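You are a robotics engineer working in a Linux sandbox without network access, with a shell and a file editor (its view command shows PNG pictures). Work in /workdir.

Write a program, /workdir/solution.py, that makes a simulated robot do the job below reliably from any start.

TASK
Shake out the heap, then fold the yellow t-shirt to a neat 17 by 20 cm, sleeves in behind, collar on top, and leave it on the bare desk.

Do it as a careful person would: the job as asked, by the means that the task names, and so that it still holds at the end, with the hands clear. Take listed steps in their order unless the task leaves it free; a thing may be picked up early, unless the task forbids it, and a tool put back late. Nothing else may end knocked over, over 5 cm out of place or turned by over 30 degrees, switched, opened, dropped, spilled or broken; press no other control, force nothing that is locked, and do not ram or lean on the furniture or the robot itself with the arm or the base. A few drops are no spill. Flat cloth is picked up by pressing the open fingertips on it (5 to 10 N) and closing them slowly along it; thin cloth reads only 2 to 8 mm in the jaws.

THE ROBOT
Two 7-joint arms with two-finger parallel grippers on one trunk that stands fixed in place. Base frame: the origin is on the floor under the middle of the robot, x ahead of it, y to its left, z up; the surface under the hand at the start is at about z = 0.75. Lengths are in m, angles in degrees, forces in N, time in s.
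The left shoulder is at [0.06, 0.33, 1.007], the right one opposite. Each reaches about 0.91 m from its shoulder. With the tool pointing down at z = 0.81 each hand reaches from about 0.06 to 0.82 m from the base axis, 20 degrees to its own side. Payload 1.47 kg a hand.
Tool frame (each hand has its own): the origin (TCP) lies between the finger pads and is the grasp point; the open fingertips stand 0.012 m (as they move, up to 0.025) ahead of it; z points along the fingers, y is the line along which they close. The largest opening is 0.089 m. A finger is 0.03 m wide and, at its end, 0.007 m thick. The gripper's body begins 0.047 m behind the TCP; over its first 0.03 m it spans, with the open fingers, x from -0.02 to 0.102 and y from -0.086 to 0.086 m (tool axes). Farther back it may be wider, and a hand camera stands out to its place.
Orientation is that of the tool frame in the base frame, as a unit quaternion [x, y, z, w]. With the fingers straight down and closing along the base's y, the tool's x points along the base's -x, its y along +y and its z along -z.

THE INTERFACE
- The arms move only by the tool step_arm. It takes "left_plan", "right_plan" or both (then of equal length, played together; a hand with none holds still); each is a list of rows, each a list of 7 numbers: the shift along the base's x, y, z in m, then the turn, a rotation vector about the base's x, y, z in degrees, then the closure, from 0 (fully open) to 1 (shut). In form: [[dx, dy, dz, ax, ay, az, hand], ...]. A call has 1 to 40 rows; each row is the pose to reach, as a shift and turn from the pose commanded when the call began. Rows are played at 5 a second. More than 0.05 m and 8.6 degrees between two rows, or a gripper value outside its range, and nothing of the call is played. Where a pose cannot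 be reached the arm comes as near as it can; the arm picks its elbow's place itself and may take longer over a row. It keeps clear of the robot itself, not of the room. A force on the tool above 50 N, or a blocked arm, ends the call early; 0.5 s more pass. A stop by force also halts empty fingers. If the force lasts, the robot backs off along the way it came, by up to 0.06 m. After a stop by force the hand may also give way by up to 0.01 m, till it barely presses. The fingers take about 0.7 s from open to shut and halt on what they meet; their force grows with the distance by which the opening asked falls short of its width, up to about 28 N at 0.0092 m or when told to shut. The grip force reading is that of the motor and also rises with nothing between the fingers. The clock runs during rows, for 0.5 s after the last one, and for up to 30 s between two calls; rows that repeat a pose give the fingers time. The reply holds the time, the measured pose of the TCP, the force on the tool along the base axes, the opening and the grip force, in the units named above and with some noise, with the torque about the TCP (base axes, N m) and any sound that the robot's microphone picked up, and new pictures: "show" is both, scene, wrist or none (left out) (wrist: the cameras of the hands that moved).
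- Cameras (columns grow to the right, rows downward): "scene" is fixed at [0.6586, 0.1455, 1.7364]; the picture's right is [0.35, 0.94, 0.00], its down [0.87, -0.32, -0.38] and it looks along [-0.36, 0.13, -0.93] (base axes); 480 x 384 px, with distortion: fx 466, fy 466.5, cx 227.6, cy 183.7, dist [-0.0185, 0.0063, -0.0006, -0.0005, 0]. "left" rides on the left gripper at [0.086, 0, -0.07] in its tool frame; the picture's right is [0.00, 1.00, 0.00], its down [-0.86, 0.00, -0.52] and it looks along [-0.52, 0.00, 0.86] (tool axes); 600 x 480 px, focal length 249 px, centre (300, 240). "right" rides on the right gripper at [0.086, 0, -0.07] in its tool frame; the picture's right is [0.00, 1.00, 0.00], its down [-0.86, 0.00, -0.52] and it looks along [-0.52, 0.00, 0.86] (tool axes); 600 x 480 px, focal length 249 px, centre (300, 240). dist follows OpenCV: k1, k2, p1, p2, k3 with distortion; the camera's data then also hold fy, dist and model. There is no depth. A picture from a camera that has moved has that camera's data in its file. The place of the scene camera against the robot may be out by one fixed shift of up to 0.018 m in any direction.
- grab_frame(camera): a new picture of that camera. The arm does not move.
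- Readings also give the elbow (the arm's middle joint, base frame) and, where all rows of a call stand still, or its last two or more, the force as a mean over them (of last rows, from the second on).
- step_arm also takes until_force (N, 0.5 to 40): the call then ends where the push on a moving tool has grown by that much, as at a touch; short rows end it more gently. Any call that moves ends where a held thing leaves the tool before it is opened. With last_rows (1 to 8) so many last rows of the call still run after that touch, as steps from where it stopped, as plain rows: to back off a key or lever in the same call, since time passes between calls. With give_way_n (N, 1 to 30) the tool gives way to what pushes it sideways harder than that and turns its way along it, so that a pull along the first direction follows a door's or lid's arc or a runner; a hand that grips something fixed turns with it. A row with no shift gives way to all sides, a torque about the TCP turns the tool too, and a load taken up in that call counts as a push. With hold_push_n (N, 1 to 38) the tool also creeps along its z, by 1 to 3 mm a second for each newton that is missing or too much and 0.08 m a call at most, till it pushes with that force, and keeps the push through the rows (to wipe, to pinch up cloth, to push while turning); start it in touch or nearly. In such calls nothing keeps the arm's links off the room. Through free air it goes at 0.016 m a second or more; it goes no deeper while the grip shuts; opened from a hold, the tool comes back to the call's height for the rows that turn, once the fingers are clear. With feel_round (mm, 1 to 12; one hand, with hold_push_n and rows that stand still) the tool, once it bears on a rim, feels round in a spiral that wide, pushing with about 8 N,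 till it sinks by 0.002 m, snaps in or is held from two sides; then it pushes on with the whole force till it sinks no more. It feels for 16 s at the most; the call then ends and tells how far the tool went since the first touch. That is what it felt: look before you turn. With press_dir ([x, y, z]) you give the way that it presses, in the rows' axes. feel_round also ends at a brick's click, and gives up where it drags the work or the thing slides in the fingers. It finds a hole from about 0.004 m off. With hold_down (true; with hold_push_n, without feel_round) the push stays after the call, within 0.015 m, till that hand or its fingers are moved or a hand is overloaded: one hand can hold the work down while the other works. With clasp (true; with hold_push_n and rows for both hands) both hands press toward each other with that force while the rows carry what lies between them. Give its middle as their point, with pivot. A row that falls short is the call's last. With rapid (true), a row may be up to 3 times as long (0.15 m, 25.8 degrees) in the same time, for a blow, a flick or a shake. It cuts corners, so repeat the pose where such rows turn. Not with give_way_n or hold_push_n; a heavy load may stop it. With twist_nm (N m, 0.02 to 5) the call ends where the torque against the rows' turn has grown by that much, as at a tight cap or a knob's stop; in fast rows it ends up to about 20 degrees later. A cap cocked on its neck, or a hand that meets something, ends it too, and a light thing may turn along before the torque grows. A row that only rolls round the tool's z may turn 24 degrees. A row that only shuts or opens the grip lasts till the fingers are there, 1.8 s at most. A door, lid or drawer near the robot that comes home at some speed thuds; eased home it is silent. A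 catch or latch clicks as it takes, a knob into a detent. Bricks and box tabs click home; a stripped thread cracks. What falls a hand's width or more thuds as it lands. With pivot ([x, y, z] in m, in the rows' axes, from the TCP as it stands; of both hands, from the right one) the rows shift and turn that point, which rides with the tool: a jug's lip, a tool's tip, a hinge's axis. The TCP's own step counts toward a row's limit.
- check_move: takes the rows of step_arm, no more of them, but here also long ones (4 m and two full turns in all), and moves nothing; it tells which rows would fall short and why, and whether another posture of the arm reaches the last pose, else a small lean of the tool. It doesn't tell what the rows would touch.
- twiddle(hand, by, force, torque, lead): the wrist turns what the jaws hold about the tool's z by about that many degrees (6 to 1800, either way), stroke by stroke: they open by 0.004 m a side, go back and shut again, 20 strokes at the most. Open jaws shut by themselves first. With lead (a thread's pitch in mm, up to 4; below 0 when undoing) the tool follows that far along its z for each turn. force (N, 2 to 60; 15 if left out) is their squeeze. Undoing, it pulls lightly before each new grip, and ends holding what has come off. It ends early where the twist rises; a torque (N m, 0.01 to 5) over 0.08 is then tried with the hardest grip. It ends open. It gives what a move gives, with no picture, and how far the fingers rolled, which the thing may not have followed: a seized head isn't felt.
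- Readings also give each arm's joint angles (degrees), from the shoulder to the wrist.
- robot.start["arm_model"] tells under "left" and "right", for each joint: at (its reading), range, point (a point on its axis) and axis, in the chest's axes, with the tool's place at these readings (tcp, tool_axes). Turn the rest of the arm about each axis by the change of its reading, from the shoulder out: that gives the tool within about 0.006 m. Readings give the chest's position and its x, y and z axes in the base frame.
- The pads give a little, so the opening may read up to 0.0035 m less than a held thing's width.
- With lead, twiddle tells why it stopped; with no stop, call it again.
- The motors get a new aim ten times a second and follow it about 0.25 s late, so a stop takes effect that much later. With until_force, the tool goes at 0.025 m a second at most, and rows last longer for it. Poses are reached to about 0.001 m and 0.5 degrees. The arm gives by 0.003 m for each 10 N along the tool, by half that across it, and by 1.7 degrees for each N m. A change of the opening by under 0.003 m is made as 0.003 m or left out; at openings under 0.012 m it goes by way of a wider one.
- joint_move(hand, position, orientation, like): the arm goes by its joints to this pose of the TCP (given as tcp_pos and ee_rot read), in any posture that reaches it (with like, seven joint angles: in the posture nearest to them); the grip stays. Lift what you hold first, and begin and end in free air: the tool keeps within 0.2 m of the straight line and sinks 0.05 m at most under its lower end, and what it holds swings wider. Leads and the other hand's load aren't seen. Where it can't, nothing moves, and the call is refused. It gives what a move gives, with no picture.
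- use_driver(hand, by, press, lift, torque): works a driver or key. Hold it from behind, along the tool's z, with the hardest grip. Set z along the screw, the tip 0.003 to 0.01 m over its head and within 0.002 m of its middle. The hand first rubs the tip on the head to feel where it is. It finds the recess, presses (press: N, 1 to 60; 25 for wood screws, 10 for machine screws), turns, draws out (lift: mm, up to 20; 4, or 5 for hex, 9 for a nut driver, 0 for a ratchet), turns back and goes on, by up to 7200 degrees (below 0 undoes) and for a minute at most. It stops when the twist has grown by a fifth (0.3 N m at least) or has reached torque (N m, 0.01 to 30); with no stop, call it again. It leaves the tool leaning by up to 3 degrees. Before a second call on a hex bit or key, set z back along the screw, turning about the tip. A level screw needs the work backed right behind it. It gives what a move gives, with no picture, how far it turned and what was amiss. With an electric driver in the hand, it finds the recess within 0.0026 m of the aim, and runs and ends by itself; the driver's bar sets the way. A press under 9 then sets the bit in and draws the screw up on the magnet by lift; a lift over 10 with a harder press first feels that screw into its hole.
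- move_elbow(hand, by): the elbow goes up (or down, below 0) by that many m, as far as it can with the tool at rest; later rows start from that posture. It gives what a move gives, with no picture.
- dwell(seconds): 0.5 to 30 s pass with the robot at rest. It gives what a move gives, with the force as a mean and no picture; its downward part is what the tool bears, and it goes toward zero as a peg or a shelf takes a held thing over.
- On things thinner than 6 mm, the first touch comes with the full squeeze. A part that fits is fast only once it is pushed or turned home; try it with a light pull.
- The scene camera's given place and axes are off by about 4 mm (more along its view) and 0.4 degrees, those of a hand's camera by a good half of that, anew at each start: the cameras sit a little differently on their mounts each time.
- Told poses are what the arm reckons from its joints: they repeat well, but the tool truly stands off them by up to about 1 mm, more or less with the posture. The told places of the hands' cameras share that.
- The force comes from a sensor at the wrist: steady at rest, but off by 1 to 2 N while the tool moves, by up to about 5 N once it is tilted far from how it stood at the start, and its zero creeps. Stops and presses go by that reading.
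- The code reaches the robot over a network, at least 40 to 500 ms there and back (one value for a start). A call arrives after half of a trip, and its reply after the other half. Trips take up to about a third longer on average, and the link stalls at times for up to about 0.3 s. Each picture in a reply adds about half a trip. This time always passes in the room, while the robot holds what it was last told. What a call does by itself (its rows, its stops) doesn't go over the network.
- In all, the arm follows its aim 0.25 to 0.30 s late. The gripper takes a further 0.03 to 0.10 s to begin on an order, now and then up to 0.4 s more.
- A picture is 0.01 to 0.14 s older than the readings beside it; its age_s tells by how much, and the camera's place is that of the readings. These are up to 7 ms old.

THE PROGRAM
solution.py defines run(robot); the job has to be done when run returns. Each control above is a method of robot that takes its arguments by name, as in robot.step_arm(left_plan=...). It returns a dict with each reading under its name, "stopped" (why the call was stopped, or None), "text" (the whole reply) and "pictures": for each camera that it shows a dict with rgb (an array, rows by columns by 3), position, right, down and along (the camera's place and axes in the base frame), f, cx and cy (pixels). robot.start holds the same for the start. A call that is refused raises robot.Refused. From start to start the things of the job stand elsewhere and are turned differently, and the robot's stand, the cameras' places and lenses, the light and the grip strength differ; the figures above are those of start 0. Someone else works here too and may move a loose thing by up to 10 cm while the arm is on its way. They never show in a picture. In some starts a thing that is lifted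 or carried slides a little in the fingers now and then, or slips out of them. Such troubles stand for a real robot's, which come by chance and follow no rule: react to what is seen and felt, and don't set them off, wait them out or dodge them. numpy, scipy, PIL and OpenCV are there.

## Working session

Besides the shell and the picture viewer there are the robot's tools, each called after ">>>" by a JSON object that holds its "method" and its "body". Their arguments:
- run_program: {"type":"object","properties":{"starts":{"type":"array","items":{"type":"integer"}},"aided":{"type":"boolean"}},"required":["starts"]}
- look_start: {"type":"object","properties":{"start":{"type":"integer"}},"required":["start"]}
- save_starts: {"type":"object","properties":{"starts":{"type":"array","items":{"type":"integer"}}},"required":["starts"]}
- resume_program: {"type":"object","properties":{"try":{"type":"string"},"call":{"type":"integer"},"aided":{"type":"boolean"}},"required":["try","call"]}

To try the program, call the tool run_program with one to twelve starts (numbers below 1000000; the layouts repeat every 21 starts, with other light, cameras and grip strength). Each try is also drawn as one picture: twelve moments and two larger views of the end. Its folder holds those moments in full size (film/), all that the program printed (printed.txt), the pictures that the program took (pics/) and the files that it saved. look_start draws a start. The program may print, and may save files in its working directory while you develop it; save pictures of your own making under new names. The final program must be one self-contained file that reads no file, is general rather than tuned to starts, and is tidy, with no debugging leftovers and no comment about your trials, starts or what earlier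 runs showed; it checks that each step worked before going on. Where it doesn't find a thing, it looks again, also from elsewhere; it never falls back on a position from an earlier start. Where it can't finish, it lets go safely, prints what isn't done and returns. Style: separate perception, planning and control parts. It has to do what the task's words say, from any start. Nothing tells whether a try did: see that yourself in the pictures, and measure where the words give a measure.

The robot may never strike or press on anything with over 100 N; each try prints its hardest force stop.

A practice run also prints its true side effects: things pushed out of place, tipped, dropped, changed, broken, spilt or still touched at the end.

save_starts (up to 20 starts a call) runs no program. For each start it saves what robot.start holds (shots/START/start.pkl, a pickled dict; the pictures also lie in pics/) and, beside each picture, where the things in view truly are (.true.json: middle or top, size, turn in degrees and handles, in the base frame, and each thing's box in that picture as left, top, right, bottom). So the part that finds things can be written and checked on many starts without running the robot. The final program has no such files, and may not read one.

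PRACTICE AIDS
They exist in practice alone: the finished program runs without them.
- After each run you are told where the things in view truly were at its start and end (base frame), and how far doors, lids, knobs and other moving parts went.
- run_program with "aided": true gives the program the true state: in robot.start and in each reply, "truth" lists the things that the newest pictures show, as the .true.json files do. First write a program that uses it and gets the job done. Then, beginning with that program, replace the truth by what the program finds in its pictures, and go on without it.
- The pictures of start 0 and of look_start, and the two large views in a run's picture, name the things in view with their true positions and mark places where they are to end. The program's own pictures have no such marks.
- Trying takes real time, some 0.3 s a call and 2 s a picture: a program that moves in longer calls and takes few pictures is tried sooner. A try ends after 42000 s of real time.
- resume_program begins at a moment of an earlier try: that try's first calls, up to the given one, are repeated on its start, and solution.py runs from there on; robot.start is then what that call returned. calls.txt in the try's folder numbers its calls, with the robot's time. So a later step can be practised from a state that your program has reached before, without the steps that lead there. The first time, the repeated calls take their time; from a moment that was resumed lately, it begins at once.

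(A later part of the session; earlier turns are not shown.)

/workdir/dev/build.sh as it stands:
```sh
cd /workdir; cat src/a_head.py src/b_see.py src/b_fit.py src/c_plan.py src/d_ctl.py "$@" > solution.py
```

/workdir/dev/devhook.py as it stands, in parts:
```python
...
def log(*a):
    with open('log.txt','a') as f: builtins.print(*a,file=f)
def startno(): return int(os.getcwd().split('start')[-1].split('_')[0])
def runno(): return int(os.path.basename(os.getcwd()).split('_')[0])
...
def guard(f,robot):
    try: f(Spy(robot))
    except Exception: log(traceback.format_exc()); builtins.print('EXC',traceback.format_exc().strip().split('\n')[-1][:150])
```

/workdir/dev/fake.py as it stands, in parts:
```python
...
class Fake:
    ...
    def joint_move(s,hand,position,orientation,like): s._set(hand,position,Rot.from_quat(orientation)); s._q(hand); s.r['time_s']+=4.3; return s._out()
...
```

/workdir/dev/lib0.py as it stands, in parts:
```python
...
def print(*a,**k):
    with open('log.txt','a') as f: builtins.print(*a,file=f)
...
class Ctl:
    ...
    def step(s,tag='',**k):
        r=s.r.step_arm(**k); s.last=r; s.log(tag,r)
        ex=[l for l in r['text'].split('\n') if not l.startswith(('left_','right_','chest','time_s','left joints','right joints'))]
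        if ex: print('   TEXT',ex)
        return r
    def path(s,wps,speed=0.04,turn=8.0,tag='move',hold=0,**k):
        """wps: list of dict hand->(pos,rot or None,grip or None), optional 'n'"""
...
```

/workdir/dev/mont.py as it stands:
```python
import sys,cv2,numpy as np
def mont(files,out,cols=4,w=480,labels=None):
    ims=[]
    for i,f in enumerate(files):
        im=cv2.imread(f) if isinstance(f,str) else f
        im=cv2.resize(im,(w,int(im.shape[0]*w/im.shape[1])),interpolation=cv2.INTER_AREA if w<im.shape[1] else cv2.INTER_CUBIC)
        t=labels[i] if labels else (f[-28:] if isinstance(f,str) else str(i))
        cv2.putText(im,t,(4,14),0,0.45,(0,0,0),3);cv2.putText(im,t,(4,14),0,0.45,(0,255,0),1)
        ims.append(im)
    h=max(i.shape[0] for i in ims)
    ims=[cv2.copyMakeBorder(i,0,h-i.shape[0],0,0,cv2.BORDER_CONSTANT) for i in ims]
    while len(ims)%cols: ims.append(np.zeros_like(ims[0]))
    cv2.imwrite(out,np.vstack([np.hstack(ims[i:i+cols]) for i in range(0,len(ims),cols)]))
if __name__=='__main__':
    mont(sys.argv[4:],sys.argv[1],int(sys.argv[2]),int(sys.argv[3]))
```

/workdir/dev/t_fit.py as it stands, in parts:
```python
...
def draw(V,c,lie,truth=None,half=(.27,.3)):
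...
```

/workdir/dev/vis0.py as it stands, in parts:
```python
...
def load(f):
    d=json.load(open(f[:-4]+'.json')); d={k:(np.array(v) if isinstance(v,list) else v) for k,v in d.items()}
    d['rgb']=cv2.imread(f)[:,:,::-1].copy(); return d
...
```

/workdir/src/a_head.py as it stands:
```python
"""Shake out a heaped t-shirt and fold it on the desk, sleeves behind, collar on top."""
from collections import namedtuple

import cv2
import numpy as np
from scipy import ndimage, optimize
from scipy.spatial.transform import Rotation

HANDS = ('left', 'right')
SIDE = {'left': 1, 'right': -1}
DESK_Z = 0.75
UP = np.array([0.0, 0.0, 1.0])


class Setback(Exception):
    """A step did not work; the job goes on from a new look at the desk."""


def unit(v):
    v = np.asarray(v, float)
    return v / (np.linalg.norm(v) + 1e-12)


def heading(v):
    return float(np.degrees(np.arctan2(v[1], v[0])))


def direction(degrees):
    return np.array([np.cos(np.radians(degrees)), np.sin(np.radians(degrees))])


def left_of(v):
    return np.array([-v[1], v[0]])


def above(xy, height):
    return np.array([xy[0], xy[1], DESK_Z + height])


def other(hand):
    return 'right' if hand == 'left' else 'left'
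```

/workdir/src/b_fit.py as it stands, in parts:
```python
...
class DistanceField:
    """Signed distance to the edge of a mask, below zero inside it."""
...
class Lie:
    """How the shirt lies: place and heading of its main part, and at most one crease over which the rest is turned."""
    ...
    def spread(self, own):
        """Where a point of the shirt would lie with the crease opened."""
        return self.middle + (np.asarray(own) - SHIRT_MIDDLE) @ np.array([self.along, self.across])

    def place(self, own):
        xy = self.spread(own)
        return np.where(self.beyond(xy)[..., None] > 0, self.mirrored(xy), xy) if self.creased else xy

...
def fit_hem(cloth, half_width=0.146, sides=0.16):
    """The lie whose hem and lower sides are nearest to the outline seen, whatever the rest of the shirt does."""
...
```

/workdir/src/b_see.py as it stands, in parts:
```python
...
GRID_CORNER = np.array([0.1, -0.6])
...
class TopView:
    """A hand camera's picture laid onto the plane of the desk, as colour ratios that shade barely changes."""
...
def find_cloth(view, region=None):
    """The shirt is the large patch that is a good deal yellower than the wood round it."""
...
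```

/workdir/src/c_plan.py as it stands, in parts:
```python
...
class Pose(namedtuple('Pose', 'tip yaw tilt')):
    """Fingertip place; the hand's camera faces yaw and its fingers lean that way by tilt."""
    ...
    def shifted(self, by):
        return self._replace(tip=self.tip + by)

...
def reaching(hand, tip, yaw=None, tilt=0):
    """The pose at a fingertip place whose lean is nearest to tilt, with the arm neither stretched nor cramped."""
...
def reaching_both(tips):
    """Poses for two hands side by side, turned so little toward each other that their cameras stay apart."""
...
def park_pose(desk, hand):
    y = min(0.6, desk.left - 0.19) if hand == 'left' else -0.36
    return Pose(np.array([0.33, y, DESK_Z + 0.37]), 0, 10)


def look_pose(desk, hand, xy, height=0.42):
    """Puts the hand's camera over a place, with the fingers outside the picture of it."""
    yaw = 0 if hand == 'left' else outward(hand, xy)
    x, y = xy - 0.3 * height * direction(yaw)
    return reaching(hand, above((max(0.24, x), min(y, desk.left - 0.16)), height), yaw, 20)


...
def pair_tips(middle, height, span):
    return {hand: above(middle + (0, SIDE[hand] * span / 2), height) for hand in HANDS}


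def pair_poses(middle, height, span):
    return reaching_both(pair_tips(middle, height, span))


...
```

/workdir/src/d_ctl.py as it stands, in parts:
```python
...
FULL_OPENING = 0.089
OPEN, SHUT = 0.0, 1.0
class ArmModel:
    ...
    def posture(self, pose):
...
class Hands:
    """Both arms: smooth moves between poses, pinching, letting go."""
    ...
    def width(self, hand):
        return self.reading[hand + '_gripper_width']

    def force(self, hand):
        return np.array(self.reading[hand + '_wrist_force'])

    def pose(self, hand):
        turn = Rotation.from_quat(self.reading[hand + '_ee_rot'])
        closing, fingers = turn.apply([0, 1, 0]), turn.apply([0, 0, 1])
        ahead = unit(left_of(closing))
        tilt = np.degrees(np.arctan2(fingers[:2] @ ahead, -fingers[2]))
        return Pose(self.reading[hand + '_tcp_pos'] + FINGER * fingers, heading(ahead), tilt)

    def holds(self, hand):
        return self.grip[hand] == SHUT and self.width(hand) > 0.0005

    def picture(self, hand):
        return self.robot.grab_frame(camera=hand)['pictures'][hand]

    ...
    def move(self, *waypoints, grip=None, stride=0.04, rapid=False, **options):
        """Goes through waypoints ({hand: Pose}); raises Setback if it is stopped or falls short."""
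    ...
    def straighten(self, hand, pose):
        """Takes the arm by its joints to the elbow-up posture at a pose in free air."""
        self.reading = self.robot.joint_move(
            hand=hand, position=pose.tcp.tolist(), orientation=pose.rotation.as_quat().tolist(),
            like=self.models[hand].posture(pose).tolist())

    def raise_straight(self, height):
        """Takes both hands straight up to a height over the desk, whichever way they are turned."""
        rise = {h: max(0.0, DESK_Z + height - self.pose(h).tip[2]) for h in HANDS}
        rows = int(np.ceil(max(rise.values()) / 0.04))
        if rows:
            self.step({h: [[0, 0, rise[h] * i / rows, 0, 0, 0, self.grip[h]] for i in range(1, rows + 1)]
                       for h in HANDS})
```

```bash
cd /workdir; cat > dev/tm.py <<'E'
import re,glob,sys,collections,numpy as np
for d in sorted(glob.glob(f'runs/{sys.argv[1]}_*')):
    L=open(d+'/log.txt').read().split('\n'); p=0; cl=[]
    for l in L:
        m=re.match(r'#(\d+) \[(\d+)\] t=([\d.]+) (\S+)',l)
        if not m: continue
        t=float(m[3]); real=int(m[2]); w=m[4].split('/')
        if w[-1]=='pinch': cl.append(f"{t-p:.1f}:"+','.join(f'{float(a)*1000:.0f}/{float(b):.0f}' for a,b in re.findall(r'w([\d.]+) g([\d.]+)',l)))
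        p=t
    print(d[-3:],L[0][5:40] if L[0].startswith('VAR') else '',p,real,' '.join(cl[:12]))
E
python3 dev/tm.py 010; grep -n -m12 -A1 "pinch" runs/010_start346/log.txt | cut -c1-260
```

```text
253 'opening': 0.035, 'close': 'a', 'mi 280.3 3233 11.6:4/6 6.3:4/28 7.2:4/6 7.4:4/5,4/8 7.6:4/5 7.2:4/5 7.2:3/8,5/7
276 'opening': 0.027, 'close': 'b', 'mi 261.4 3017 2.0:13/1 1.2:2/20 1.8:13/2 2.6:3/20 2.0:13/2 1.8:5/3 1.8:13/3 2.6:4/7 2.0:12/2,13/2 1.2:2/7,6/4 2.0:13/3 1.2:5/20
299 'opening': 0.035, 'close': 'c', 'mi 307.3 3516 2.2:2/23 5.8:6/4 1.6:4/23 2.4:4/24,5/24 1.7:6/14,5/24 1.7:5/24 5.8:7/10 5.7:6/5
323 'opening': 0.027, 'close': 'a', 'mi 355.5 3748 7.4:5/7 7.2:5/4 2.4:2/28 10.1:4/5,5/28 7.4:4/5,6/5 2.8:2/28 16.2:4/6 7.0:4/4
346 'opening': 0.035, 'close': 'b', 'mi 261.9 3075 2.2:12/1 2.4:4/6 1.6:12/1 1.6:4/4 2.0:12/1 2.4:3/28 1.8:12/1 1.5:4/28 2.2:12/1,13/2 1.6:5/8,4/6 6.2:12/2,12/1 1.6:4/28,4/9
368 'opening': 0.027, 'close': 'c', 'mi 218.0 2340 1.9:2/16 1.7:4/23 5.6:2/7,2/22 2.2:4/24,3/23 1.7:4/24,3/24
393 'opening': 0.035, 'close': 'a', 'mi 254.5 3023 7.7:5/5 7.1:4/7 7.1:5/6 7.1:5/6,6/6 3.1:4/26,5/27 7.4:7/9,5/4
399 'opening': 0.027, 'close': 'b', 'mi 323.9 3298 6.2:12/1 1.2:3/24 2.1:12/0 2.5:4/4 1.8:12/1 1.3:2/5 2.0:11/1,12/0 1.2:3/3,5/4 2.0:12/2,12/1 1.2:5/5,2/5 2.0:12/1 1.9:3/5
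434 'opening': 0.035, 'close': 'c', 'mi 270.3 2947 5.7:6/6 1.0:0/19 1.5:4/25 1.9:4/24 3.0:3/25,3/25 1.2:5/25 5.6:4/4 1.3:0/20 1.2:0/18 1.4:0/20
448 'opening': 0.027, 'close': 'a', 'mi 269.5 2883 6.9:4/3 7.4:5/5 7.1:4/4,5/3 6.9:4/4 7.4:6/5 3.0:0/17,4/21 3.4:2/20,4/21
480 'opening': 0.035, 'close': 'b', 'mi 237.5 2868 1.7:12/1 1.1:4/28 1.7:12/1 1.1:4/28 2.3:12/0 2.4:3/6 1.9:12/1,12/1 1.6:4/8,6/16 1.7:14/3,13/3 1.7:6/11,7/8 1.9:13/2,12/1 1.6:4/8,3/3
500 'opening': 0.027, 'close': 'c', 'mi 320.6 3442 1.8:3/23 1.5:3/28 1.7:3/28 1.8:3/22,2/18 5.7:0/9,2/28 5.8:2/10,2/22 2.2:3/28 5.7:2/12 1.8:4/25
14:#11 [38] t=20.0 pinch/travel/move l:[0.6941, 0.2439, 0.7971] F[-0.1, 0.0, 0.1] w0.0347 g0.0 q[3, 44, 7, 82, -6, 54, 4]
15:#12 [66] t=21.7 open_out/pinch/move l:[0.6945, 0.2447, 0.7806] F[-0.3, -0.1, 1.8] w0.0347 g0.1 q[3, 46, 6, 82, -6, 53, 4]
16-   TEXT ["stopped in row 3 (left hand): the force on the tool changed by as much as was asked; the commanded pose now lies on the row's line, as far along as the tool got"]
17:#13 [113] t=23.9 job/open_out/pinch l:[0.6954, 0.2459, 0.7796] F[-0.4, 1.7, 6.0] w0.0121 g0.9 q[3, 46, 6, 82, -6, 52, 3]
18:#14 [168] t=26.3 job/open_out/pinch l:[0.6937, 0.2442, 0.7801] F[-0.1, 0.1, 1.5] w0.0039 g6.0 q[3, 46, 6, 82, -6, 52, 3]
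19:#15 [196] t=27.6 open_out/pinch/move l:[0.6926, 0.2445, 0.833] F[-0.1, 0.0, 0.0] w0.0035 g5.1 q[3, 41, 7, 81, -5, 58, 3]
20-TRAIL left [0.64  0.095]
--
27:#21 [446] t=43.4 pinch/travel/move r:[0.6444, -0.0069, 0.7959] F[-0.1, -0.1, 0.1] w0.0347 g0.1 q[18, 52, 17, 70, -15, 60, 7]
28:#22 [489] t=45.3 open_out/pinch/move r:[0.645, -0.0052, 0.7774] F[-0.1, 0.2, 1.3] w0.0347 g0.2 q[18, 54, 17, 70, -16, 58, 8]
29-   TEXT ["stopped in row 2 (right hand): the force on the tool changed by as much as was asked; the commanded pose now lies on the row's line, as far along as the tool got"]
30:#23 [526] t=46.9 job/open_out/pinch r:[0.6453, -0.0032, 0.7772] F[-1.3, 0.7, 6.4] w0.0125 g0.7 q[18, 53, 17, 71, -16, 58, 8]
31:#24 [561] t=48.5 job/open_out/pinch r:[0.6445, -0.006, 0.7778] F[-0.1, 0.2, 0.9] w0.0043 g3.8 q[18, 53, 17, 71, -16, 58, 8]
32:#25 [590] t=49.9 open_out/pinch/move r:[0.6446, -0.0053, 0.8331] F[0.0, 0.1, -0.3] w0.0043 g3.5 q[18, 49, 17, 69, -15, 64, 7]
33-END [0.5   0.005]
--
54:#43 [994] t=82.5 pinch/travel/move l:[0.4929, -0.1833, 0.797] F[-0.1, -0.1, 0.3] w0.0343 g0.1 q[33, 54, 28, 69, -25, 62, 12]
55:#44 [1010] t=84.3 open_out/pinch/move l:[0.4932, -0.1838, 0.778] F[0.0, 0.1, 1.4] w0.0343 g0.4 q[34, 56, 27, 68, -26, 61, 12]
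56-   TEXT ["stopped in row 3 (left hand): the force on the tool changed by as much as was asked; the commanded pose now lies on the row's line, as far along as the tool got"]
```

```bash
cd /workdir; cat >> dev/devhook.py <<'E'
CEN={0:(.515,.094),1:(.515,-.106),2:(.515,-.106),5:(.465,.244),7:(.615,.094),8:(.415,.194),10:(.715,-.106),11:(.515,.294),13:(.565,.144),14:(.515,-.006),15:(.565,-.056),16:(.565,-.056),17:(.665,-.056),18:(.565,-.106)}
def known_desk(G,n=None):
    from scipy import ndimage
    cx,cy=CEN.get((startno() if n is None else n)%21,(.665,-.156)); D=G['Desk'].__new__(G['Desk']); D.near,D.far,D.left=cx-.223,cx+.223,cy+.64
    x,y=np.moveaxis(G['to_desk'](np.moveaxis(np.indices(G['GRID_SHAPE']),0,-1)),-1,0); u,v=x-D.near,y-cy
    D.top=(x>D.near+.004)&(x<D.far-.004)&(y<D.left-.004); D.surround=(x>D.near-.03)&(x<D.far+.02)&(y<D.left)
    D.things=(y>D.left)|(v<-.4)|((u>.27)&(v<-.087)); D._clearance=ndimage.distance_transform_edt(~D.things)*G['CELL']; return D
E
cat > dev/exp11.py <<'E'


import sys; sys.path.insert(0,'/workdir/dev')
from devhook import *
def nearest_inside(cloth,xy,depth=0.018):
    d=DistanceField(cloth.mask,GRID_CORNER)(cloth.points); ring=cloth.points[np.abs(d+depth)<0.002]
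    return ring[np.argmin(np.linalg.norm(ring-xy,axis=1))]
class Job:
    def __init__(self, robot):
        self.robot=robot; self.hands=Hands(robot); self.desk=None; self.k=0
    def travel(self,goals,grip=None):
        H=self.hands; ways=[]
        here={h:H.pose(h) for h in goals}
        far=max(np.linalg.norm((here[h].tip-goals[h].tip)[:2]) for h in goals)
        if far>0.03:
            for P in (here,goals):
                w={h:reaching(h,above(p.tip,0.12),p.yaw,p.tilt) for h,p in P.items() if p.tip[2]<DESK_Z+0.11}
                if w: ways.append(w if P is here else {**goals,**w})
        H.move(*ways,goals,grip=grip,stride=0.048)
    def look(self,xy,hand='left',park=True,height=0.33,tag=''):
        H=self.hands; goals={hand:look_pose(self.desk,hand,xy,height)}
        if park: goals[other(hand)]=park_pose(self.desk,other(hand))
        self.travel(goals,grip=OPEN)
        for h in goals:
            off=np.abs(H.models[h].posture(goals[h])-H.reading[h+'_joint angles'])
            if off.max()>45: log('POSTURE',h,off.round()); H.straighten(h,goals[h])
        pic=H.picture(hand); view=TopView(pic); self.k+=1
        pickle.dump((pic,self.robot.shirt,self.robot.n),open(f'look{self.k:02d}_{tag}.pkl','wb'))
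        cloth=find_cloth(view,self.desk.surround)
        if cloth is None: raise Setback('no shirt')
        return cloth
    def pinch(self,poses,opening=0.03,drift=(0,0)):
        H=self.hands; g=1-opening/FULL_OPENING; nar=1-0.013/FULL_OPENING; d=np.array(drift)*(opening-0.013)/2
        self.travel({h:p.shifted(0.02*UP) for h,p in poses.items()},grip=g)
        for h,p in poses.items():
            if not H.move({h:p.shifted(-0.008*UP)},until_force=3,stride=0.014): log('NOTOUCH')
        H.step({h:[[*(d*k).tolist(),0,0,0,0,g+(nar-g)*k] for k in (0.5,1)] for h in poses},hold_push_n=7)
        H.step({h:[[0,0,z,0,0,0,1.0] for z in (0.004,0.005)] for h in poses})
        if not all(H.holds(h) for h in poses): raise Setback('missed')
    def let_go(self,hands,opening=0.03,sweep=(0,0)):
        H=self.hands
        H.move({h:H.pose(h) for h in hands},grip=1-opening/FULL_OPENING)
        H.move(*[{h:reaching(h,H.pose(h).tip+(*sweep,z),H.pose(h).yaw,H.pose(h).tilt) for h in hands} for z in (0.005,0.07)],stride=0.03)
    def shake(self,hands,way=0):
        H=self.hands
        H.step({h:[[x*way,0,z,0,0,0,1.0] for x,z in ((0.04,-0.10),(0,0),(0.04,-0.10),(0,0),(0,0),(0,0),(0,0))] for h in hands},rapid=True)
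        if not all(H.holds(h) for h in hands): raise Setback('lost in shake')
    def stretch(self,middle,height,span,limit):
        H=self.hands
        P=pair_poses(middle,height,span+0.04)
        at=lambda s:{h:P[h]._replace(tip=t) for h,t in pair_tips(middle,height,s).items()}
        H.move(at(span),at(span),at(span))
        pull=lambda:(H.force('right')-H.force('left'))[1]/2
        zero=pull(); T=[]
        while span<limit:
            span+=0.012; H.move(at(span),at(span)); T.append(round(pull()-zero,2))
            if pull()-zero>0.9: break
        log('STRETCH',round(span,3),T)
        if not all(H.holds(h) for h in HANDS): raise Setback('lost in stretch')
        return span
    def turn_over(self,hand,start,end,yaw,tilts,land,apex,drift=False,sweep=0.0):
        H=self.hands; way=unit(end-start)
        self.pinch({hand:reaching(hand,above(start,0.002),yaw,tilts[0])},drift=way*drift)
        start=H.pose(hand).tip[:2]
        track=[{hand:reaching(hand,above(start+(end-start)*(1-np.cos(np.pi*s))/2,0.008+apex*np.sin(np.pi*s)+(land-0.008)*s),yaw,tilts[0]+(tilts[1]-tilts[0])*s)} for s in np.linspace(0,1,9)[1:]]
        H.move(*track[:4],stride=0.025); self.snap('mid'); H.move(*track[4:],stride=0.025); self.snap('end')
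        self.let_go([hand],0.022,sweep*way)
    def snap(self,tag):
        self.k+=1; cv2.imwrite(f'snap{self.k:02d}_{tag}.png',self.hands.picture('right')['rgb'][:,:,::-1])
def job(robot):
    J=Job(robot); H=J.hands; D=J.desk=known_desk(globals()); V=runno()%2; log('V',V,time.time())
    H.raise_straight(0.3)
    H.straighten('right',park_pose(D,'right')); H.straighten('left',look_pose(D,'left',np.array([0.5,0.17]),0.33))
    c=J.look(np.array([0.5,0.17]),tag='state'); lie=fit_hem(c); log('HEM',lie.numbers,lie.error)
    pts=sorted([nearest_inside(c,lie.spread((0,s*0.15)),0.017) for s in (1,-1)],key=lambda p:-p[1])
    J.pinch(reaching_both({h:above(p,0.002) for h,p in zip(HANDS,pts)}))
    span=np.linalg.norm(pts[0]-pts[1]); end=np.array([D.near+0.045,0.16]); hang=end+(0.3,0)
    H.move(pair_poses(end+(0.1,0),0.15,span-0.04))
    span=J.stretch(hang,0.5 ,span-0.04,0.27)
    if V:
        J.shake(HANDS,1)
        tr=[pair_poses(end+(b,0),h,span) for b,h in ((0.38,0.40),(0.33,0.30),(0.06,0.04),(0,0.012))]
        H.move(tr[0],tr[0],tr[0]); H.move(*tr[1:],stride=0.045)
    else:
        H.move(pair_poses(end+(0.05,0),0.42,span)); H.move(*[pair_poses(end+(0.05,0),0.42,span)]*3)
        H.move(*[pair_poses(end+(b,0),h,span) for b,h in ((0.19,0.44),(0.33,0.42),(0.33,0.30),(0.21,0.17),(0.1,0.06))],stride=0.149,rapid=True)
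        H.move(pair_poses(end,0.012,span))
    J.let_go(HANDS)
    xy=end+(0.17,0)
    c=J.look(xy,tag='state'); lie=fit_hem(c); log('HEM',lie.numbers,lie.error); W=0.088
    def watch():
        return {'right':Pose(np.array([D.near+0.02,-0.17,DESK_Z+0.17]),50,45)}
    def look():
        J.travel({**watch(),'left':look_pose(D,'left',xy,0.33)},grip=OPEN); return J.look(xy,park=False,tag='fold')
    J.travel(watch())
    for side in (1,-1):
        par=(side<0)==bool(V)
        for along,across in ((0.24,0.215),(0.0,0.15)):
            p=nearest_inside(c,lie.spread((along,side*across)),0.012 if par else 0.02); a,b=lie.own(p); r=abs(b)-W
            if along==0: a=0.025; p=lie.spread((a,b))
            log('FOLD',side,a,b,par)
            if r>0.012:
                q=lie.spread((a,side*(W-r)))
                if par: J.turn_over('left',p,q,heading(lie.along)-90,(40,-15) if side>0 else (-15,50),0.016,max(0.02,0.6*r),sweep=0)
                else: J.turn_over('left',p,q,heading(lie.along),(0,0),0.016,max(0.02,0.6*r),drift=False,sweep=0.03)
                c=look()
    own=lie.own(c.outline); top=own[np.abs(own[:,1])<0.02,0].max(); low=own[np.abs(own[:,1])<0.02,0].min(); log('LEN',low,top)
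    J.turn_over('left',lie.spread((top-0.014,0)),lie.spread((low+0.014,0)),heading(lie.along),(-10,55) if V else (20,20),0.03,0.12 if V else 0.09,sweep=0 if V else 0.03)
    c=look(); log('RECT',cv2.minAreaRect(c.outline.astype(np.float32)),c.area)
def run(robot): guard(job,robot)
E
sh dev/build.sh dev/exp11.py; cat > dev/t_fake.py <<'E'
import sys,os,time; sys.path.insert(0,'/workdir/dev')
from fake import *
for V in (0,1):
    os.makedirs(f'/tmp/f/00{V}_start1',exist_ok=True); os.chdir(f'/tmp/f/00{V}_start1'); open('log.txt','w')
    F=Fake(1); F.poly=S.Lie([0.51,0.17,0.03]).place(S.OUTLINE); S.run(F); print(F.r['time_s'],F.faults[:8]); os.system('grep -v "^#" log.txt')
E
python3 dev/t_fake.py
```

```text
V 0 1798903226.6693497
HEM [0.50988415 0.17034139 6.3065786 ] 0.000822718675651125
STRETCH 0.278 [np.float64(0.0), np.float64(0.0), np.float64(0.0), np.float64(0.0), np.float64(0.0)]
HEM [0.50892465 0.17040191 0.02901959] 0.000716377539818281
FOLD 1 0.2490765703786142 0.20597067575539202 True
FOLD 1 0.025 0.13485117923202405 True
FOLD -1 0.2553467220624901 -0.1983815039071654 False
FOLD -1 0.025 -0.12750275690299973 False
LEN 0.00044686139470562214 0.36858207430336487
RECT ((0.5081401467323303, 0.17081455886363983), (0.37845635414123535, 0.4584271311759949), 1.5481609106063843) 0.11892799999999999
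V 1 1798903229.231973
HEM [0.50988415 0.17034139 6.3065786 ] 0.000822718675651125
STRETCH 0.278 [np.float64(0.0), np.float64(0.0), np.float64(0.0), np.float64(0.0), np.float64(0.0)]
HEM [0.50892465 0.17040191 0.02901959] 0.000716377539818281
FOLD 1 0.24878641519005845 0.19597488614343267 False
FOLD 1 0.025 0.12662242339161203 False
FOLD -1 0.24917515518218114 -0.20420488456120758 True
FOLD -1 0.025 -0.1352672644417226 True
LEN 0.00044686139470562214 0.36858207430336487
RECT ((0.5081401467323303, 0.17081455886363983), (0.37845635414123535, 0.4584271311759949), 1.5481609106063843) 0.11892799999999999
136.40000000000003 [('right', array([ 0.3 , -0.18,  0.94]), np.float64(0.083)), ('right', array([ 0.3 , -0.18,  0.94]), np.float64(0.083)), ('right', array([ 0.3 , -0.18,  0.94]), np.float64(0.083)), ('right', array([ 0.3 , -0.18,  0.94]), np.float64(0.083)), ('right', array([ 0.3 , -0.18,  0.94]), np.float64(0.083)), ('right', array([ 0.3 , -0.18,  0.94]), np.float64(0.083)), ('right', array([ 0.3 , -0.18,  0.94]), np.float64(0.083)), ('right', array([ 0.3 , -0.18,  0.94]), np.float64(0.083))]
135.8 [('right', array([ 0.3 , -0.18,  0.94]), np.float64(0.083)), ('right', array([ 0.3 , -0.18,  0.94]), np.float64(0.083)), ('right', array([ 0.3 , -0.18,  0.94]), np.float64(0.083)), ('right', array([ 0.3 , -0.18,  0.94]), np.float64(0.083)), ('right', array([ 0.3 , -0.18,  0.94]), np.float64(0.083)), ('right', array([ 0.3 , -0.18,  0.94]), np.float64(0.083)), ('right', array([ 0.3 , -0.18,  0.94]), np.float64(0.083)), ('right', array([ 0.3 , -0.18,  0.94]), np.float64(0.083))]
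```

```bash
cd /workdir; sed -i 's/Pose(np.array(\[D.near+0.02,-0.17,DESK_Z+0.17\]),50,45)/Pose(np.array([0.48,-0.24,DESK_Z+0.23]),60,65)/' dev/exp11.py; sh dev/build.sh dev/exp11.py; python3 dev/t_fake.py | grep '^1'
```

```text
136.80000000000004 []
136.20000000000002 []
```

>>> {"method": "resume_program", "body": {"try": "006_start22", "call": 22, "aided": true}}

```text
start 22: the program ran to its end; ended at 229 s after 89 calls; force stops 0; side effects: none; picture: runs/011_start22/film.png
truly, at the start (base frame, m): bare desk top [0.515, -0.106, 0.75], turned -90.0 degrees; yellow t-shirt middle [0.47, 0.403, 0.784], its own corners (two of the hem, then the upper outer ends) [[0.37, 0.383, 0.753], [0.462, 0.369, 0.751], [0.53, 0.324, 0.754], [0.448, 0.502, 0.751]], the middle of its top edge [0.569, 0.433, 0.761], 23% lying open; white box middle [0.712, -0.35, 0.825], turned -93.0 degrees
truly, at the end (base frame, m): bare desk top [0.515, -0.106, 0.75], turned -90.0 degrees; yellow t-shirt middle [0.387, 0.2, 0.765], its own corners (two of the hem, then the upper outer ends) [[0.347, 0.154, 0.809], [0.402, 0.197, 0.782], [0.426, 0.334, 0.769], [0.354, 0.057, 0.761]], the middle of its top edge [0.349, 0.24, 0.766], 35% lying open; white box middle [0.712, -0.35, 0.825], turned -93.0 degrees; blue towel middle [0.437, -0.612, 0.771], its own corners [[0.443, -0.567, 0.753], [0.511, -0.679, 0.753], [0.442, -0.73, 0.758], [0.334, -0.527, 0.754]], 29% lying open; thick USB cable middle [0.82, -0.134, 0.759]
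```

>>> {"method": "resume_program", "body": {"try": "006_start22", "call": 22, "aided": true}}

```text
start 22: the program ran to its end; ended at 229 s after 89 calls; force stops 0; side effects: none; picture: runs/012_start22/film.png
truly, at the start (base frame, m): bare desk top [0.515, -0.106, 0.75], turned -90.0 degrees; yellow t-shirt middle [0.47, 0.403, 0.784], its own corners (two of the hem, then the upper outer ends) [[0.37, 0.383, 0.753], [0.462, 0.369, 0.751], [0.53, 0.324, 0.754], [0.448, 0.502, 0.751]], the middle of its top edge [0.569, 0.433, 0.761], 23% lying open; white box middle [0.712, -0.35, 0.825], turned -93.0 degrees
truly, at the end (base frame, m): bare desk top [0.515, -0.106, 0.75], turned -90.0 degrees; yellow t-shirt middle [0.456, 0.156, 0.768], its own corners (two of the hem, then the upper outer ends) [[0.5, 0.087, 0.785], [0.527, 0.269, 0.768], [0.453, 0.053, 0.794], [0.424, 0.049, 0.771]], the middle of its top edge [0.457, 0.202, 0.771], 32% lying open; white box middle [0.712, -0.35, 0.825], turned -93.0 degrees; blue towel middle [0.437, -0.612, 0.771], its own corners [[0.443, -0.567, 0.753], [0.511, -0.679, 0.753], [0.442, -0.73, 0.758], [0.334, -0.527, 0.754]], 29% lying open; thick USB cable middle [0.82, -0.134, 0.759]
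```

```bash
cd /workdir; for r in 011 012; do grep -v '^#' runs/${r}_start22/log.txt | grep -v TEXT; grep '^#' runs/${r}_start22/log.txt | tail -1 | cut -c1-60; done; cat > dev/seq.py <<'E'
import sys,glob,pickle; sys.path.insert(0,'dev')
from t_fit import *
def tile(f,half=(.24,.27)):
    if f.endswith('png'): return cv2.resize(cv2.imread(f)[0:432,60:540],(540,480))
    pic,T,n=pickle.load(open(f,'rb'))[:3]; V=TopView(pic); c=find_cloth(V)
    return draw(V,c,None,T,half) if c is not None else np.zeros((480,540,3),np.uint8)
if __name__=='__main__':
    cols,w=int(sys.argv[1]),int(sys.argv[2]); fs=[]
    for pat in sys.argv[3:]: fs+=sorted(glob.glob('runs/'+pat))
    mont([tile(f) for f in fs],'dev/m1.png',cols,w,[f[5:8]+f.split('start')[1][:-4] for f in fs])
E
python3 dev/seq.py 4 440 '011_*/look*' '012_*/look*'
```

```text
V 1 1798903711.868769
HEM [0.47314951 0.14327845 2.63766948] 0.012961799640081408
STRETCH 0.237 [np.float64(0.0), np.float64(0.1), np.float64(0.35), np.float64(1.25)]
HEM [0.49724305 0.21674789 0.17802518] 0.008867399311956764
FOLD 1 0.21099790978915134 0.1011320244338337 False
FOLD 1 0.025 0.10812682767349849 False
FOLD -1 0.25046125658293406 -0.15388688517844118 True
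POSTURE left [64. 18. 41.  2. 43.  8. 37.]
FOLD -1 0.025 -0.13512262044215456 True
LEN -0.0011863408644992024 0.31615360668986325
RECT ((0.3875219225883484, 0.19941052794456482), (0.25988471508026123, 0.22274819016456604), 42.82524108886719) 0.0399
#89 grab_frame left {'top_z': 0.812, 'own_corners': [[0.347,
V 0 1798904560.0007288
HEM [0.47359391 0.14348749 2.63240988] 0.013052350302378082
STRETCH 0.237 [np.float64(0.25), np.float64(0.2), np.float64(0.55), np.float64(1.45)]
HEM [0.46766423 0.26261592 1.5071483 ] 0.008527623215358965
FOLD 1 0.21902166968923478 0.16384190745566898 True
FOLD 1 0.025 0.1293804494200261 True
FOLD -1 0.1970392924304905 -0.12013128686036889 False
FOLD -1 0.025 -0.1234691874514453 False
LEN 0.00391051714106197 0.31927066383552105
RECT ((0.47219231724739075, 0.16796153783798218), (0.21926449239253998, 0.22610554099082947), 15.255121231079102) 0.036724
#89 grab_frame left {'top_z': 0.806, 'own_corners': [[0.5, 0
```

View /workdir/dev/m1.png

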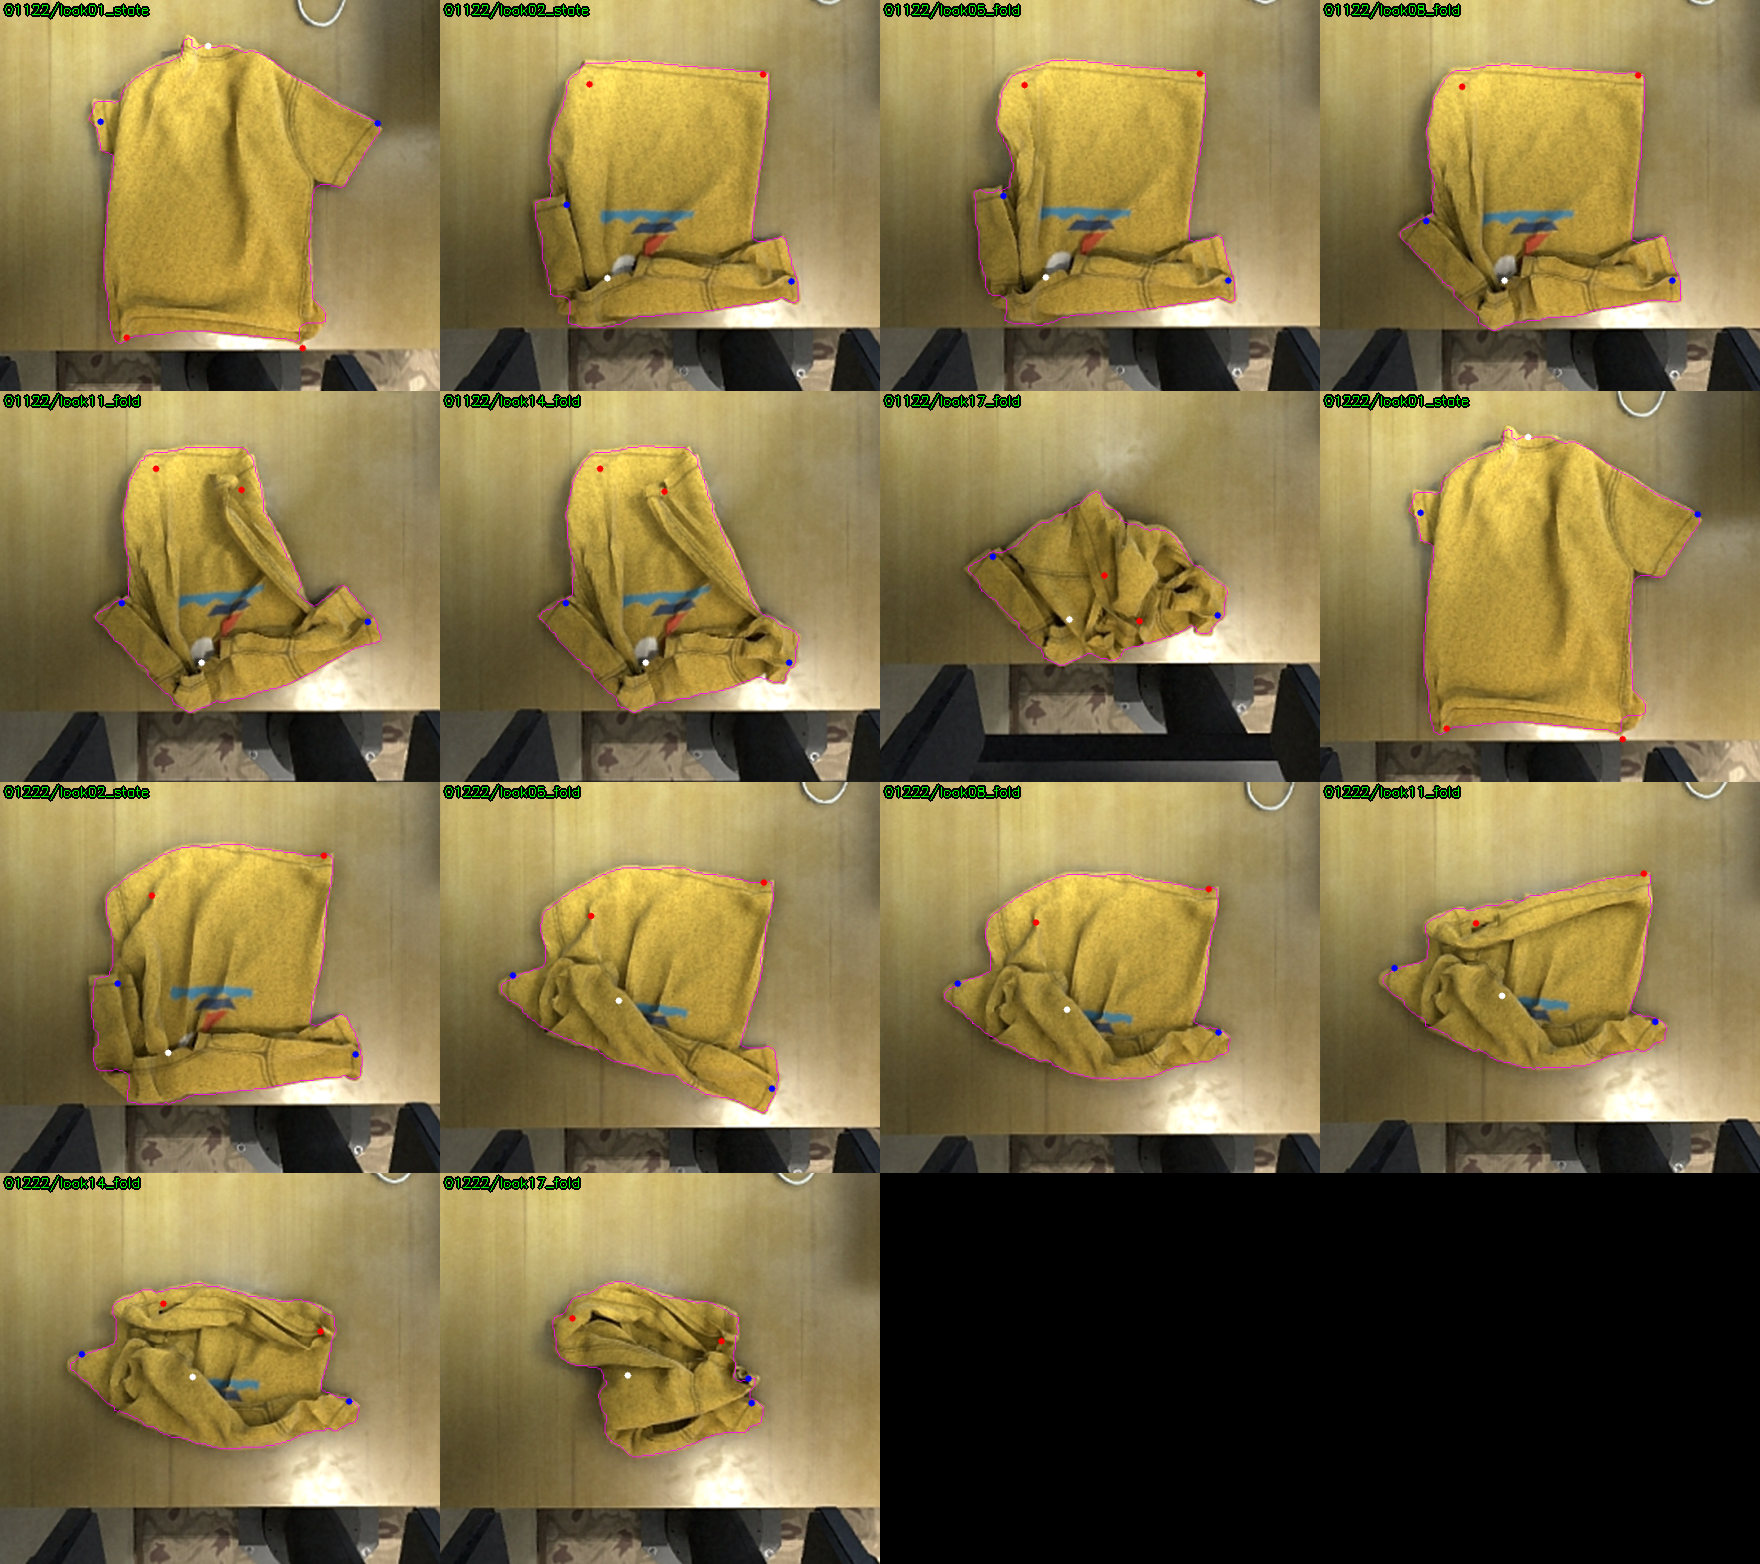

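```bash
cd /workdir; python3 - <<'E'
import sys,glob,cv2; sys.path.insert(0,'dev')
from mont import mont
fs=sorted(glob.glob('runs/011_*/snap*'))[:10]+sorted(glob.glob('runs/012_*/snap*'))[4:6]
mont([cv2.imread(f)[90:330,150:470] for f in fs],'dev/m1.png',4,440,[f[5:8]+f[-14:-4] for f in fs])
E
```

```text
(no output)
```

View /workdir/dev/m1.png

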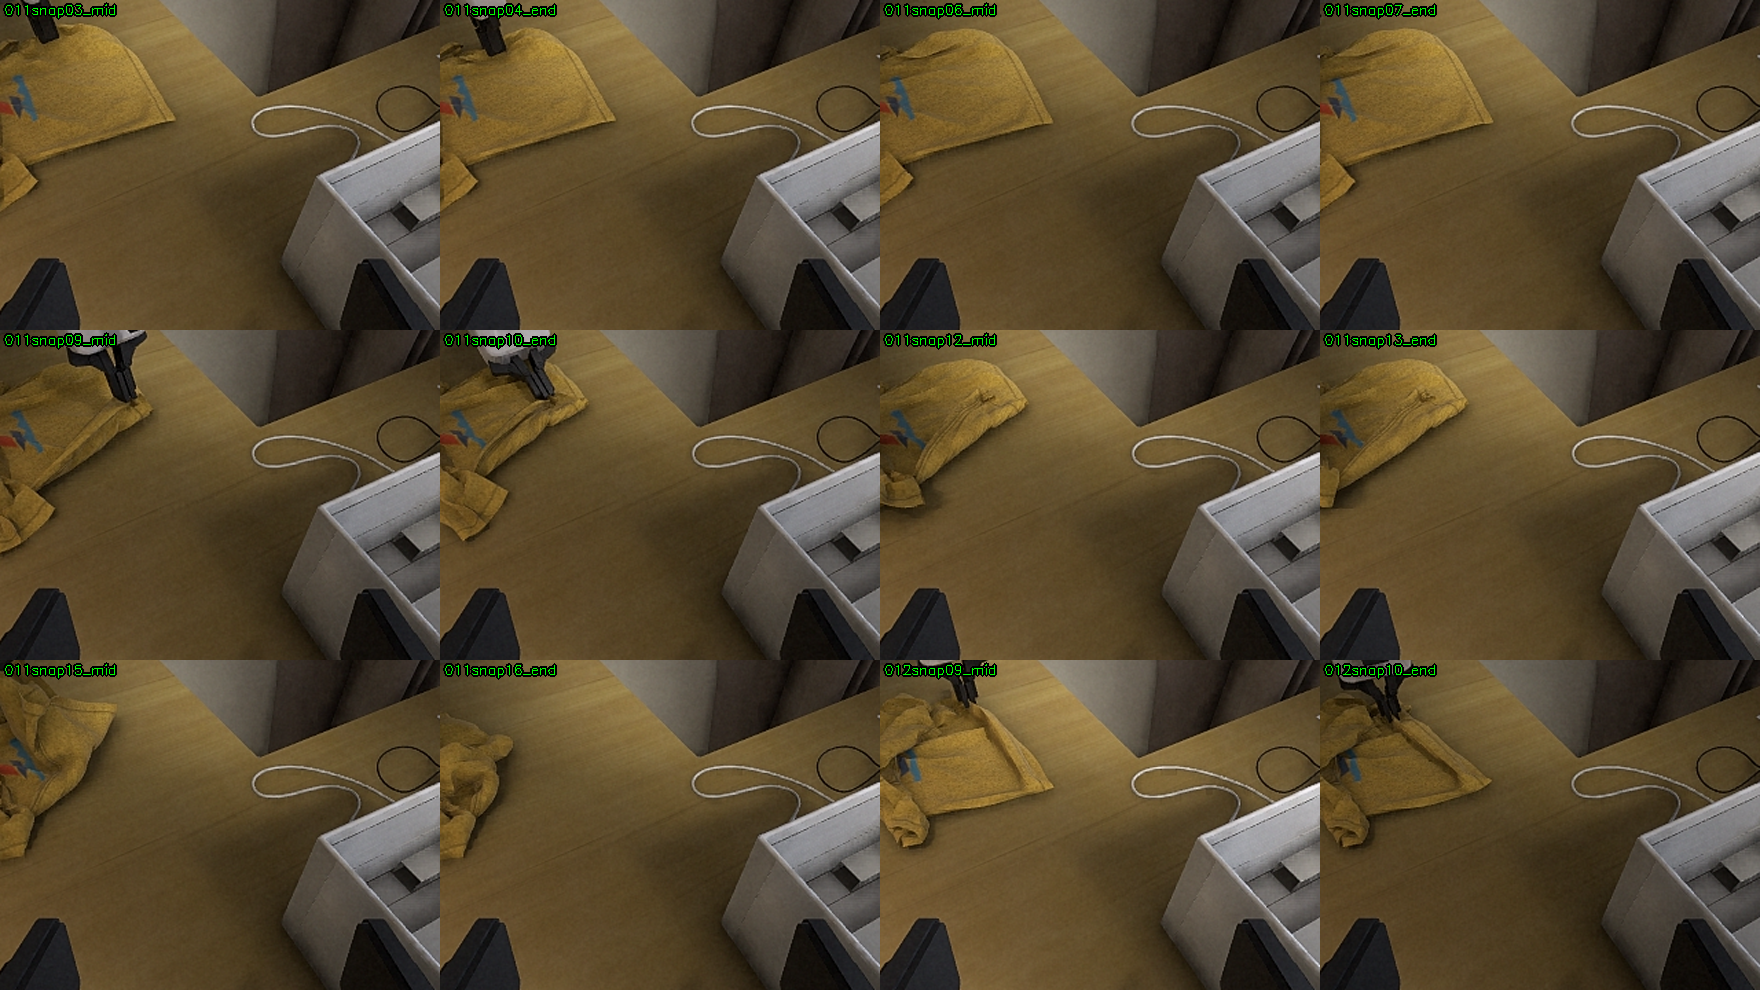

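```bash
cd /workdir
python3 - <<'E'
s=open('dev/exp11.py').read()
s=s[:s.index('    def turn_over')]
s+='''    def contact(self,hand,xy,yaw=None,tilt=0):
        p=reaching(hand,above(xy,0.002),yaw,tilt); k=np.clip(p.tilt/15,-1,1)*0.013
        return p.shifted(np.r_[k*np.cos(np.radians(p.tilt))*direction(p.yaw),abs(k*np.sin(np.radians(p.tilt)))])
    def turn_over(self,hand,edge,out,reach,yaw,inset,opening=0.03,land=0.018,drift=0):
        """edge point, outward unit, distance of the edge from the fold line"""
        H=self.hands; p=self.contact(hand,edge-inset*out,yaw)
        self.pinch({hand:p},opening,drift=-out*drift); log('HOLD',H.width(hand),p.tilt)
        start=H.pose(hand).tip[:2]; r=reach-0.016; line=p.tip[:2]+(inset-reach)*out; r0=(start-line)@out
        track=[{hand:reaching(hand,above(line+out*(r0+(r-r0)*min(1,2*s))*np.cos(np.pi*s),0.008+0.95*r*np.sin(np.pi*s)+(land-0.008)*s),yaw,p.tilt)} for s in np.linspace(0,1,9)[1:]]
        H.move(*track[:4],stride=0.03); self.snap('mid'); H.move(*track[4:],stride=0.03); self.snap('end')
        self.let_go([hand],0.022,-0.015*out)
    def snap(self,tag):
        self.k+=1; cv2.imwrite(f'snap{self.k:02d}_{tag}.png',self.hands.picture('right')['rgb'][:,:,::-1])
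def job(robot):
    J=Job(robot); H=J.hands; D=J.desk=known_desk(globals())
    xy=np.array([D.near+0.2,D.left-0.45]); c=J.look(xy,tag='state')
    for lift in (0.31,0.36):
        lie=fit_hem(c); own=lie.own(c.outline); L=own[np.abs(own[:,1])<0.1,0].max(); log('HEM',lie.numbers,lie.error,L,c.area)
        if lie.error>0.005: return
        if c.area>0.108: break
        pts=sorted([lie.spread((0.012,s*0.125)) for s in (1,-1)],key=lambda p:-p[1])
        P={h:J.contact(h,p) for h,p in zip(HANDS,pts)}; J.pinch(P)
        y=max(lie.middle[1],D.left-0.64+0.17); span=0.25; x0=(pts[0][0]+pts[1][0])/2; xc=x0-L+0.01; xe=D.near+0.405
        at=lambda x,h,y=y:pair_poses(np.array([x,y]),h,span)
        H.move({h:reaching(h,p.tip+(-0.02,0,0.08)) for h,p in P.items()},at(xc+0.14,0.21),at(max(0.36,xc),lift-0.02),at(max(0.36,xc),lift),at(max(0.36,xc),lift),at(max(0.36,xc),lift))
        H.move(at(xe-0.28,lift-0.03),at(xe-0.06,0.05),at(xe,0.012))
        J.let_go(HANDS); c=J.look(np.array([D.near+0.22,y]),tag='state')
    lie=fit_hem(c); log('HEM',lie.numbers,lie.error,c.area); xy=c.centre
    if lie.error>0.005 or c.area<0.1: return
    W=0.088
    watch={'right':Pose(np.array([D.near+0.1,xy[1]-0.36,DESK_Z+0.2]),60,50)}
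    def look():
        J.travel({**watch,'left':look_pose(D,'left',xy,0.33)},grip=OPEN); return J.look(xy,park=False,tag='fold')
    J.travel(watch)
    for side,inset in ((-1,0.012),(1,0.005)):
        out=side*lie.across
        for a0,a1 in ((0.235,0.255),(0.012,0.022)):
            own=lie.own(c.outline)*(1,side); band=own[(own[:,0]>a0)&(own[:,0]<a1)]; a,b=band[band[:,1].argmax()]; log('FOLD',side,a,b)
            if b>W+0.025:
                try: J.turn_over('left',lie.spread((a,side*b)),out,b-W,heading(-lie.along),inset)
                except Setback as e: log('SETBACK',e); J.let_go(['left'])
                c=look()
    own=lie.own(c.outline); top=own[np.abs(own[:,1])<0.02,0].max(); low=own[np.abs(own[:,1])<0.02,0].min(); log('LEN',low,top)
    J.turn_over('left',lie.spread((top,0)),lie.along,(top-low)/2,heading(-lie.along),0.003,land=0.03)
    c=look(); log('RECT',cv2.minAreaRect(c.outline.astype(np.float32)),c.area)
def run(robot): guard(job,robot)
'''
open('dev/exp13.py','w').write(s)
E
sh dev/build.sh dev/exp13.py; cat > dev/t_fake.py <<'E'
import sys,os,time; sys.path.insert(0,'/workdir/dev')
from fake import *
os.makedirs(f'/tmp/f/000_start18',exist_ok=True); os.chdir(f'/tmp/f/000_start18'); open('log.txt','w')
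F=Fake(18); F.poly=S.Lie([0.48,0.08,3.1]).place(S.OUTLINE*(0.75,1)); J=S.Job.let_go
def lg(self,*a,**k): F.poly=S.Lie([0.56,0.08,3.1]).place(S.OUTLINE); J(self,*a,**k)
S.Job.let_go=lg; F.joint_move('left',[.4,.2,1.1],[1,0,0,0],0);F.joint_move('right',[.4,-.3,1.1],[1,0,0,0],0); F.start=F.r
S.run(F); print(F.r['time_s'],F.faults[:8]); os.system('grep -v "^#" log.txt')
E
python3 dev/t_fake.py; python3 dev/seq.py 4 400 '010_start480/look05*' '010_start500/look05*' '010_start399/look05*' '010_start323/look05*'; grep -n "grab_frame" runs/010_start480/calls.txt
```

```text
HEM [0.48177662 0.08042024 3.09859103] 0.0017288621723113762 0.28395048350957597 0.088868
HEM [0.56118144 0.08026101 3.10172913] 0.0006646843317761624 0.3776657401711201 0.11828799999999999
HEM [0.56118144 0.08026101 3.10172913] 0.0006646843317761624 0.11828799999999999
FOLD -1 0.25405426119424007 0.22136209848895572
HOLD 0.003 0.0
FOLD -1 0.012895689919301817 0.14691383792747228
HOLD 0.003 2.5
FOLD 1 0.2544249499389921 0.22100411020001562
HOLD 0.003 0.0
FOLD 1 0.021242734766415916 0.14565124345156086
HOLD 0.003 22.5
LEN 0.0002848641312602207 0.36726939217632054
HOLD 0.003 0.0
RECT ((0.5616205334663391, 0.0804612934589386), (0.4606119394302368, 0.37962520122528076), 87.45519256591797) 0.11856
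119.80000000000001 []
4:4 9.1 s grab_frame
6:6 12.8 s grab_frame
8:8 15.9 s grab_frame
10:10 17.8 s grab_frame
20:20 40.8 s grab_frame
41:41 78.5 s grab_frame
64:64 119.9 s grab_frame
84:84 158.5 s grab_frame
104:104 196.7 s grab_frame
125:125 237.7 s grab_frame
```

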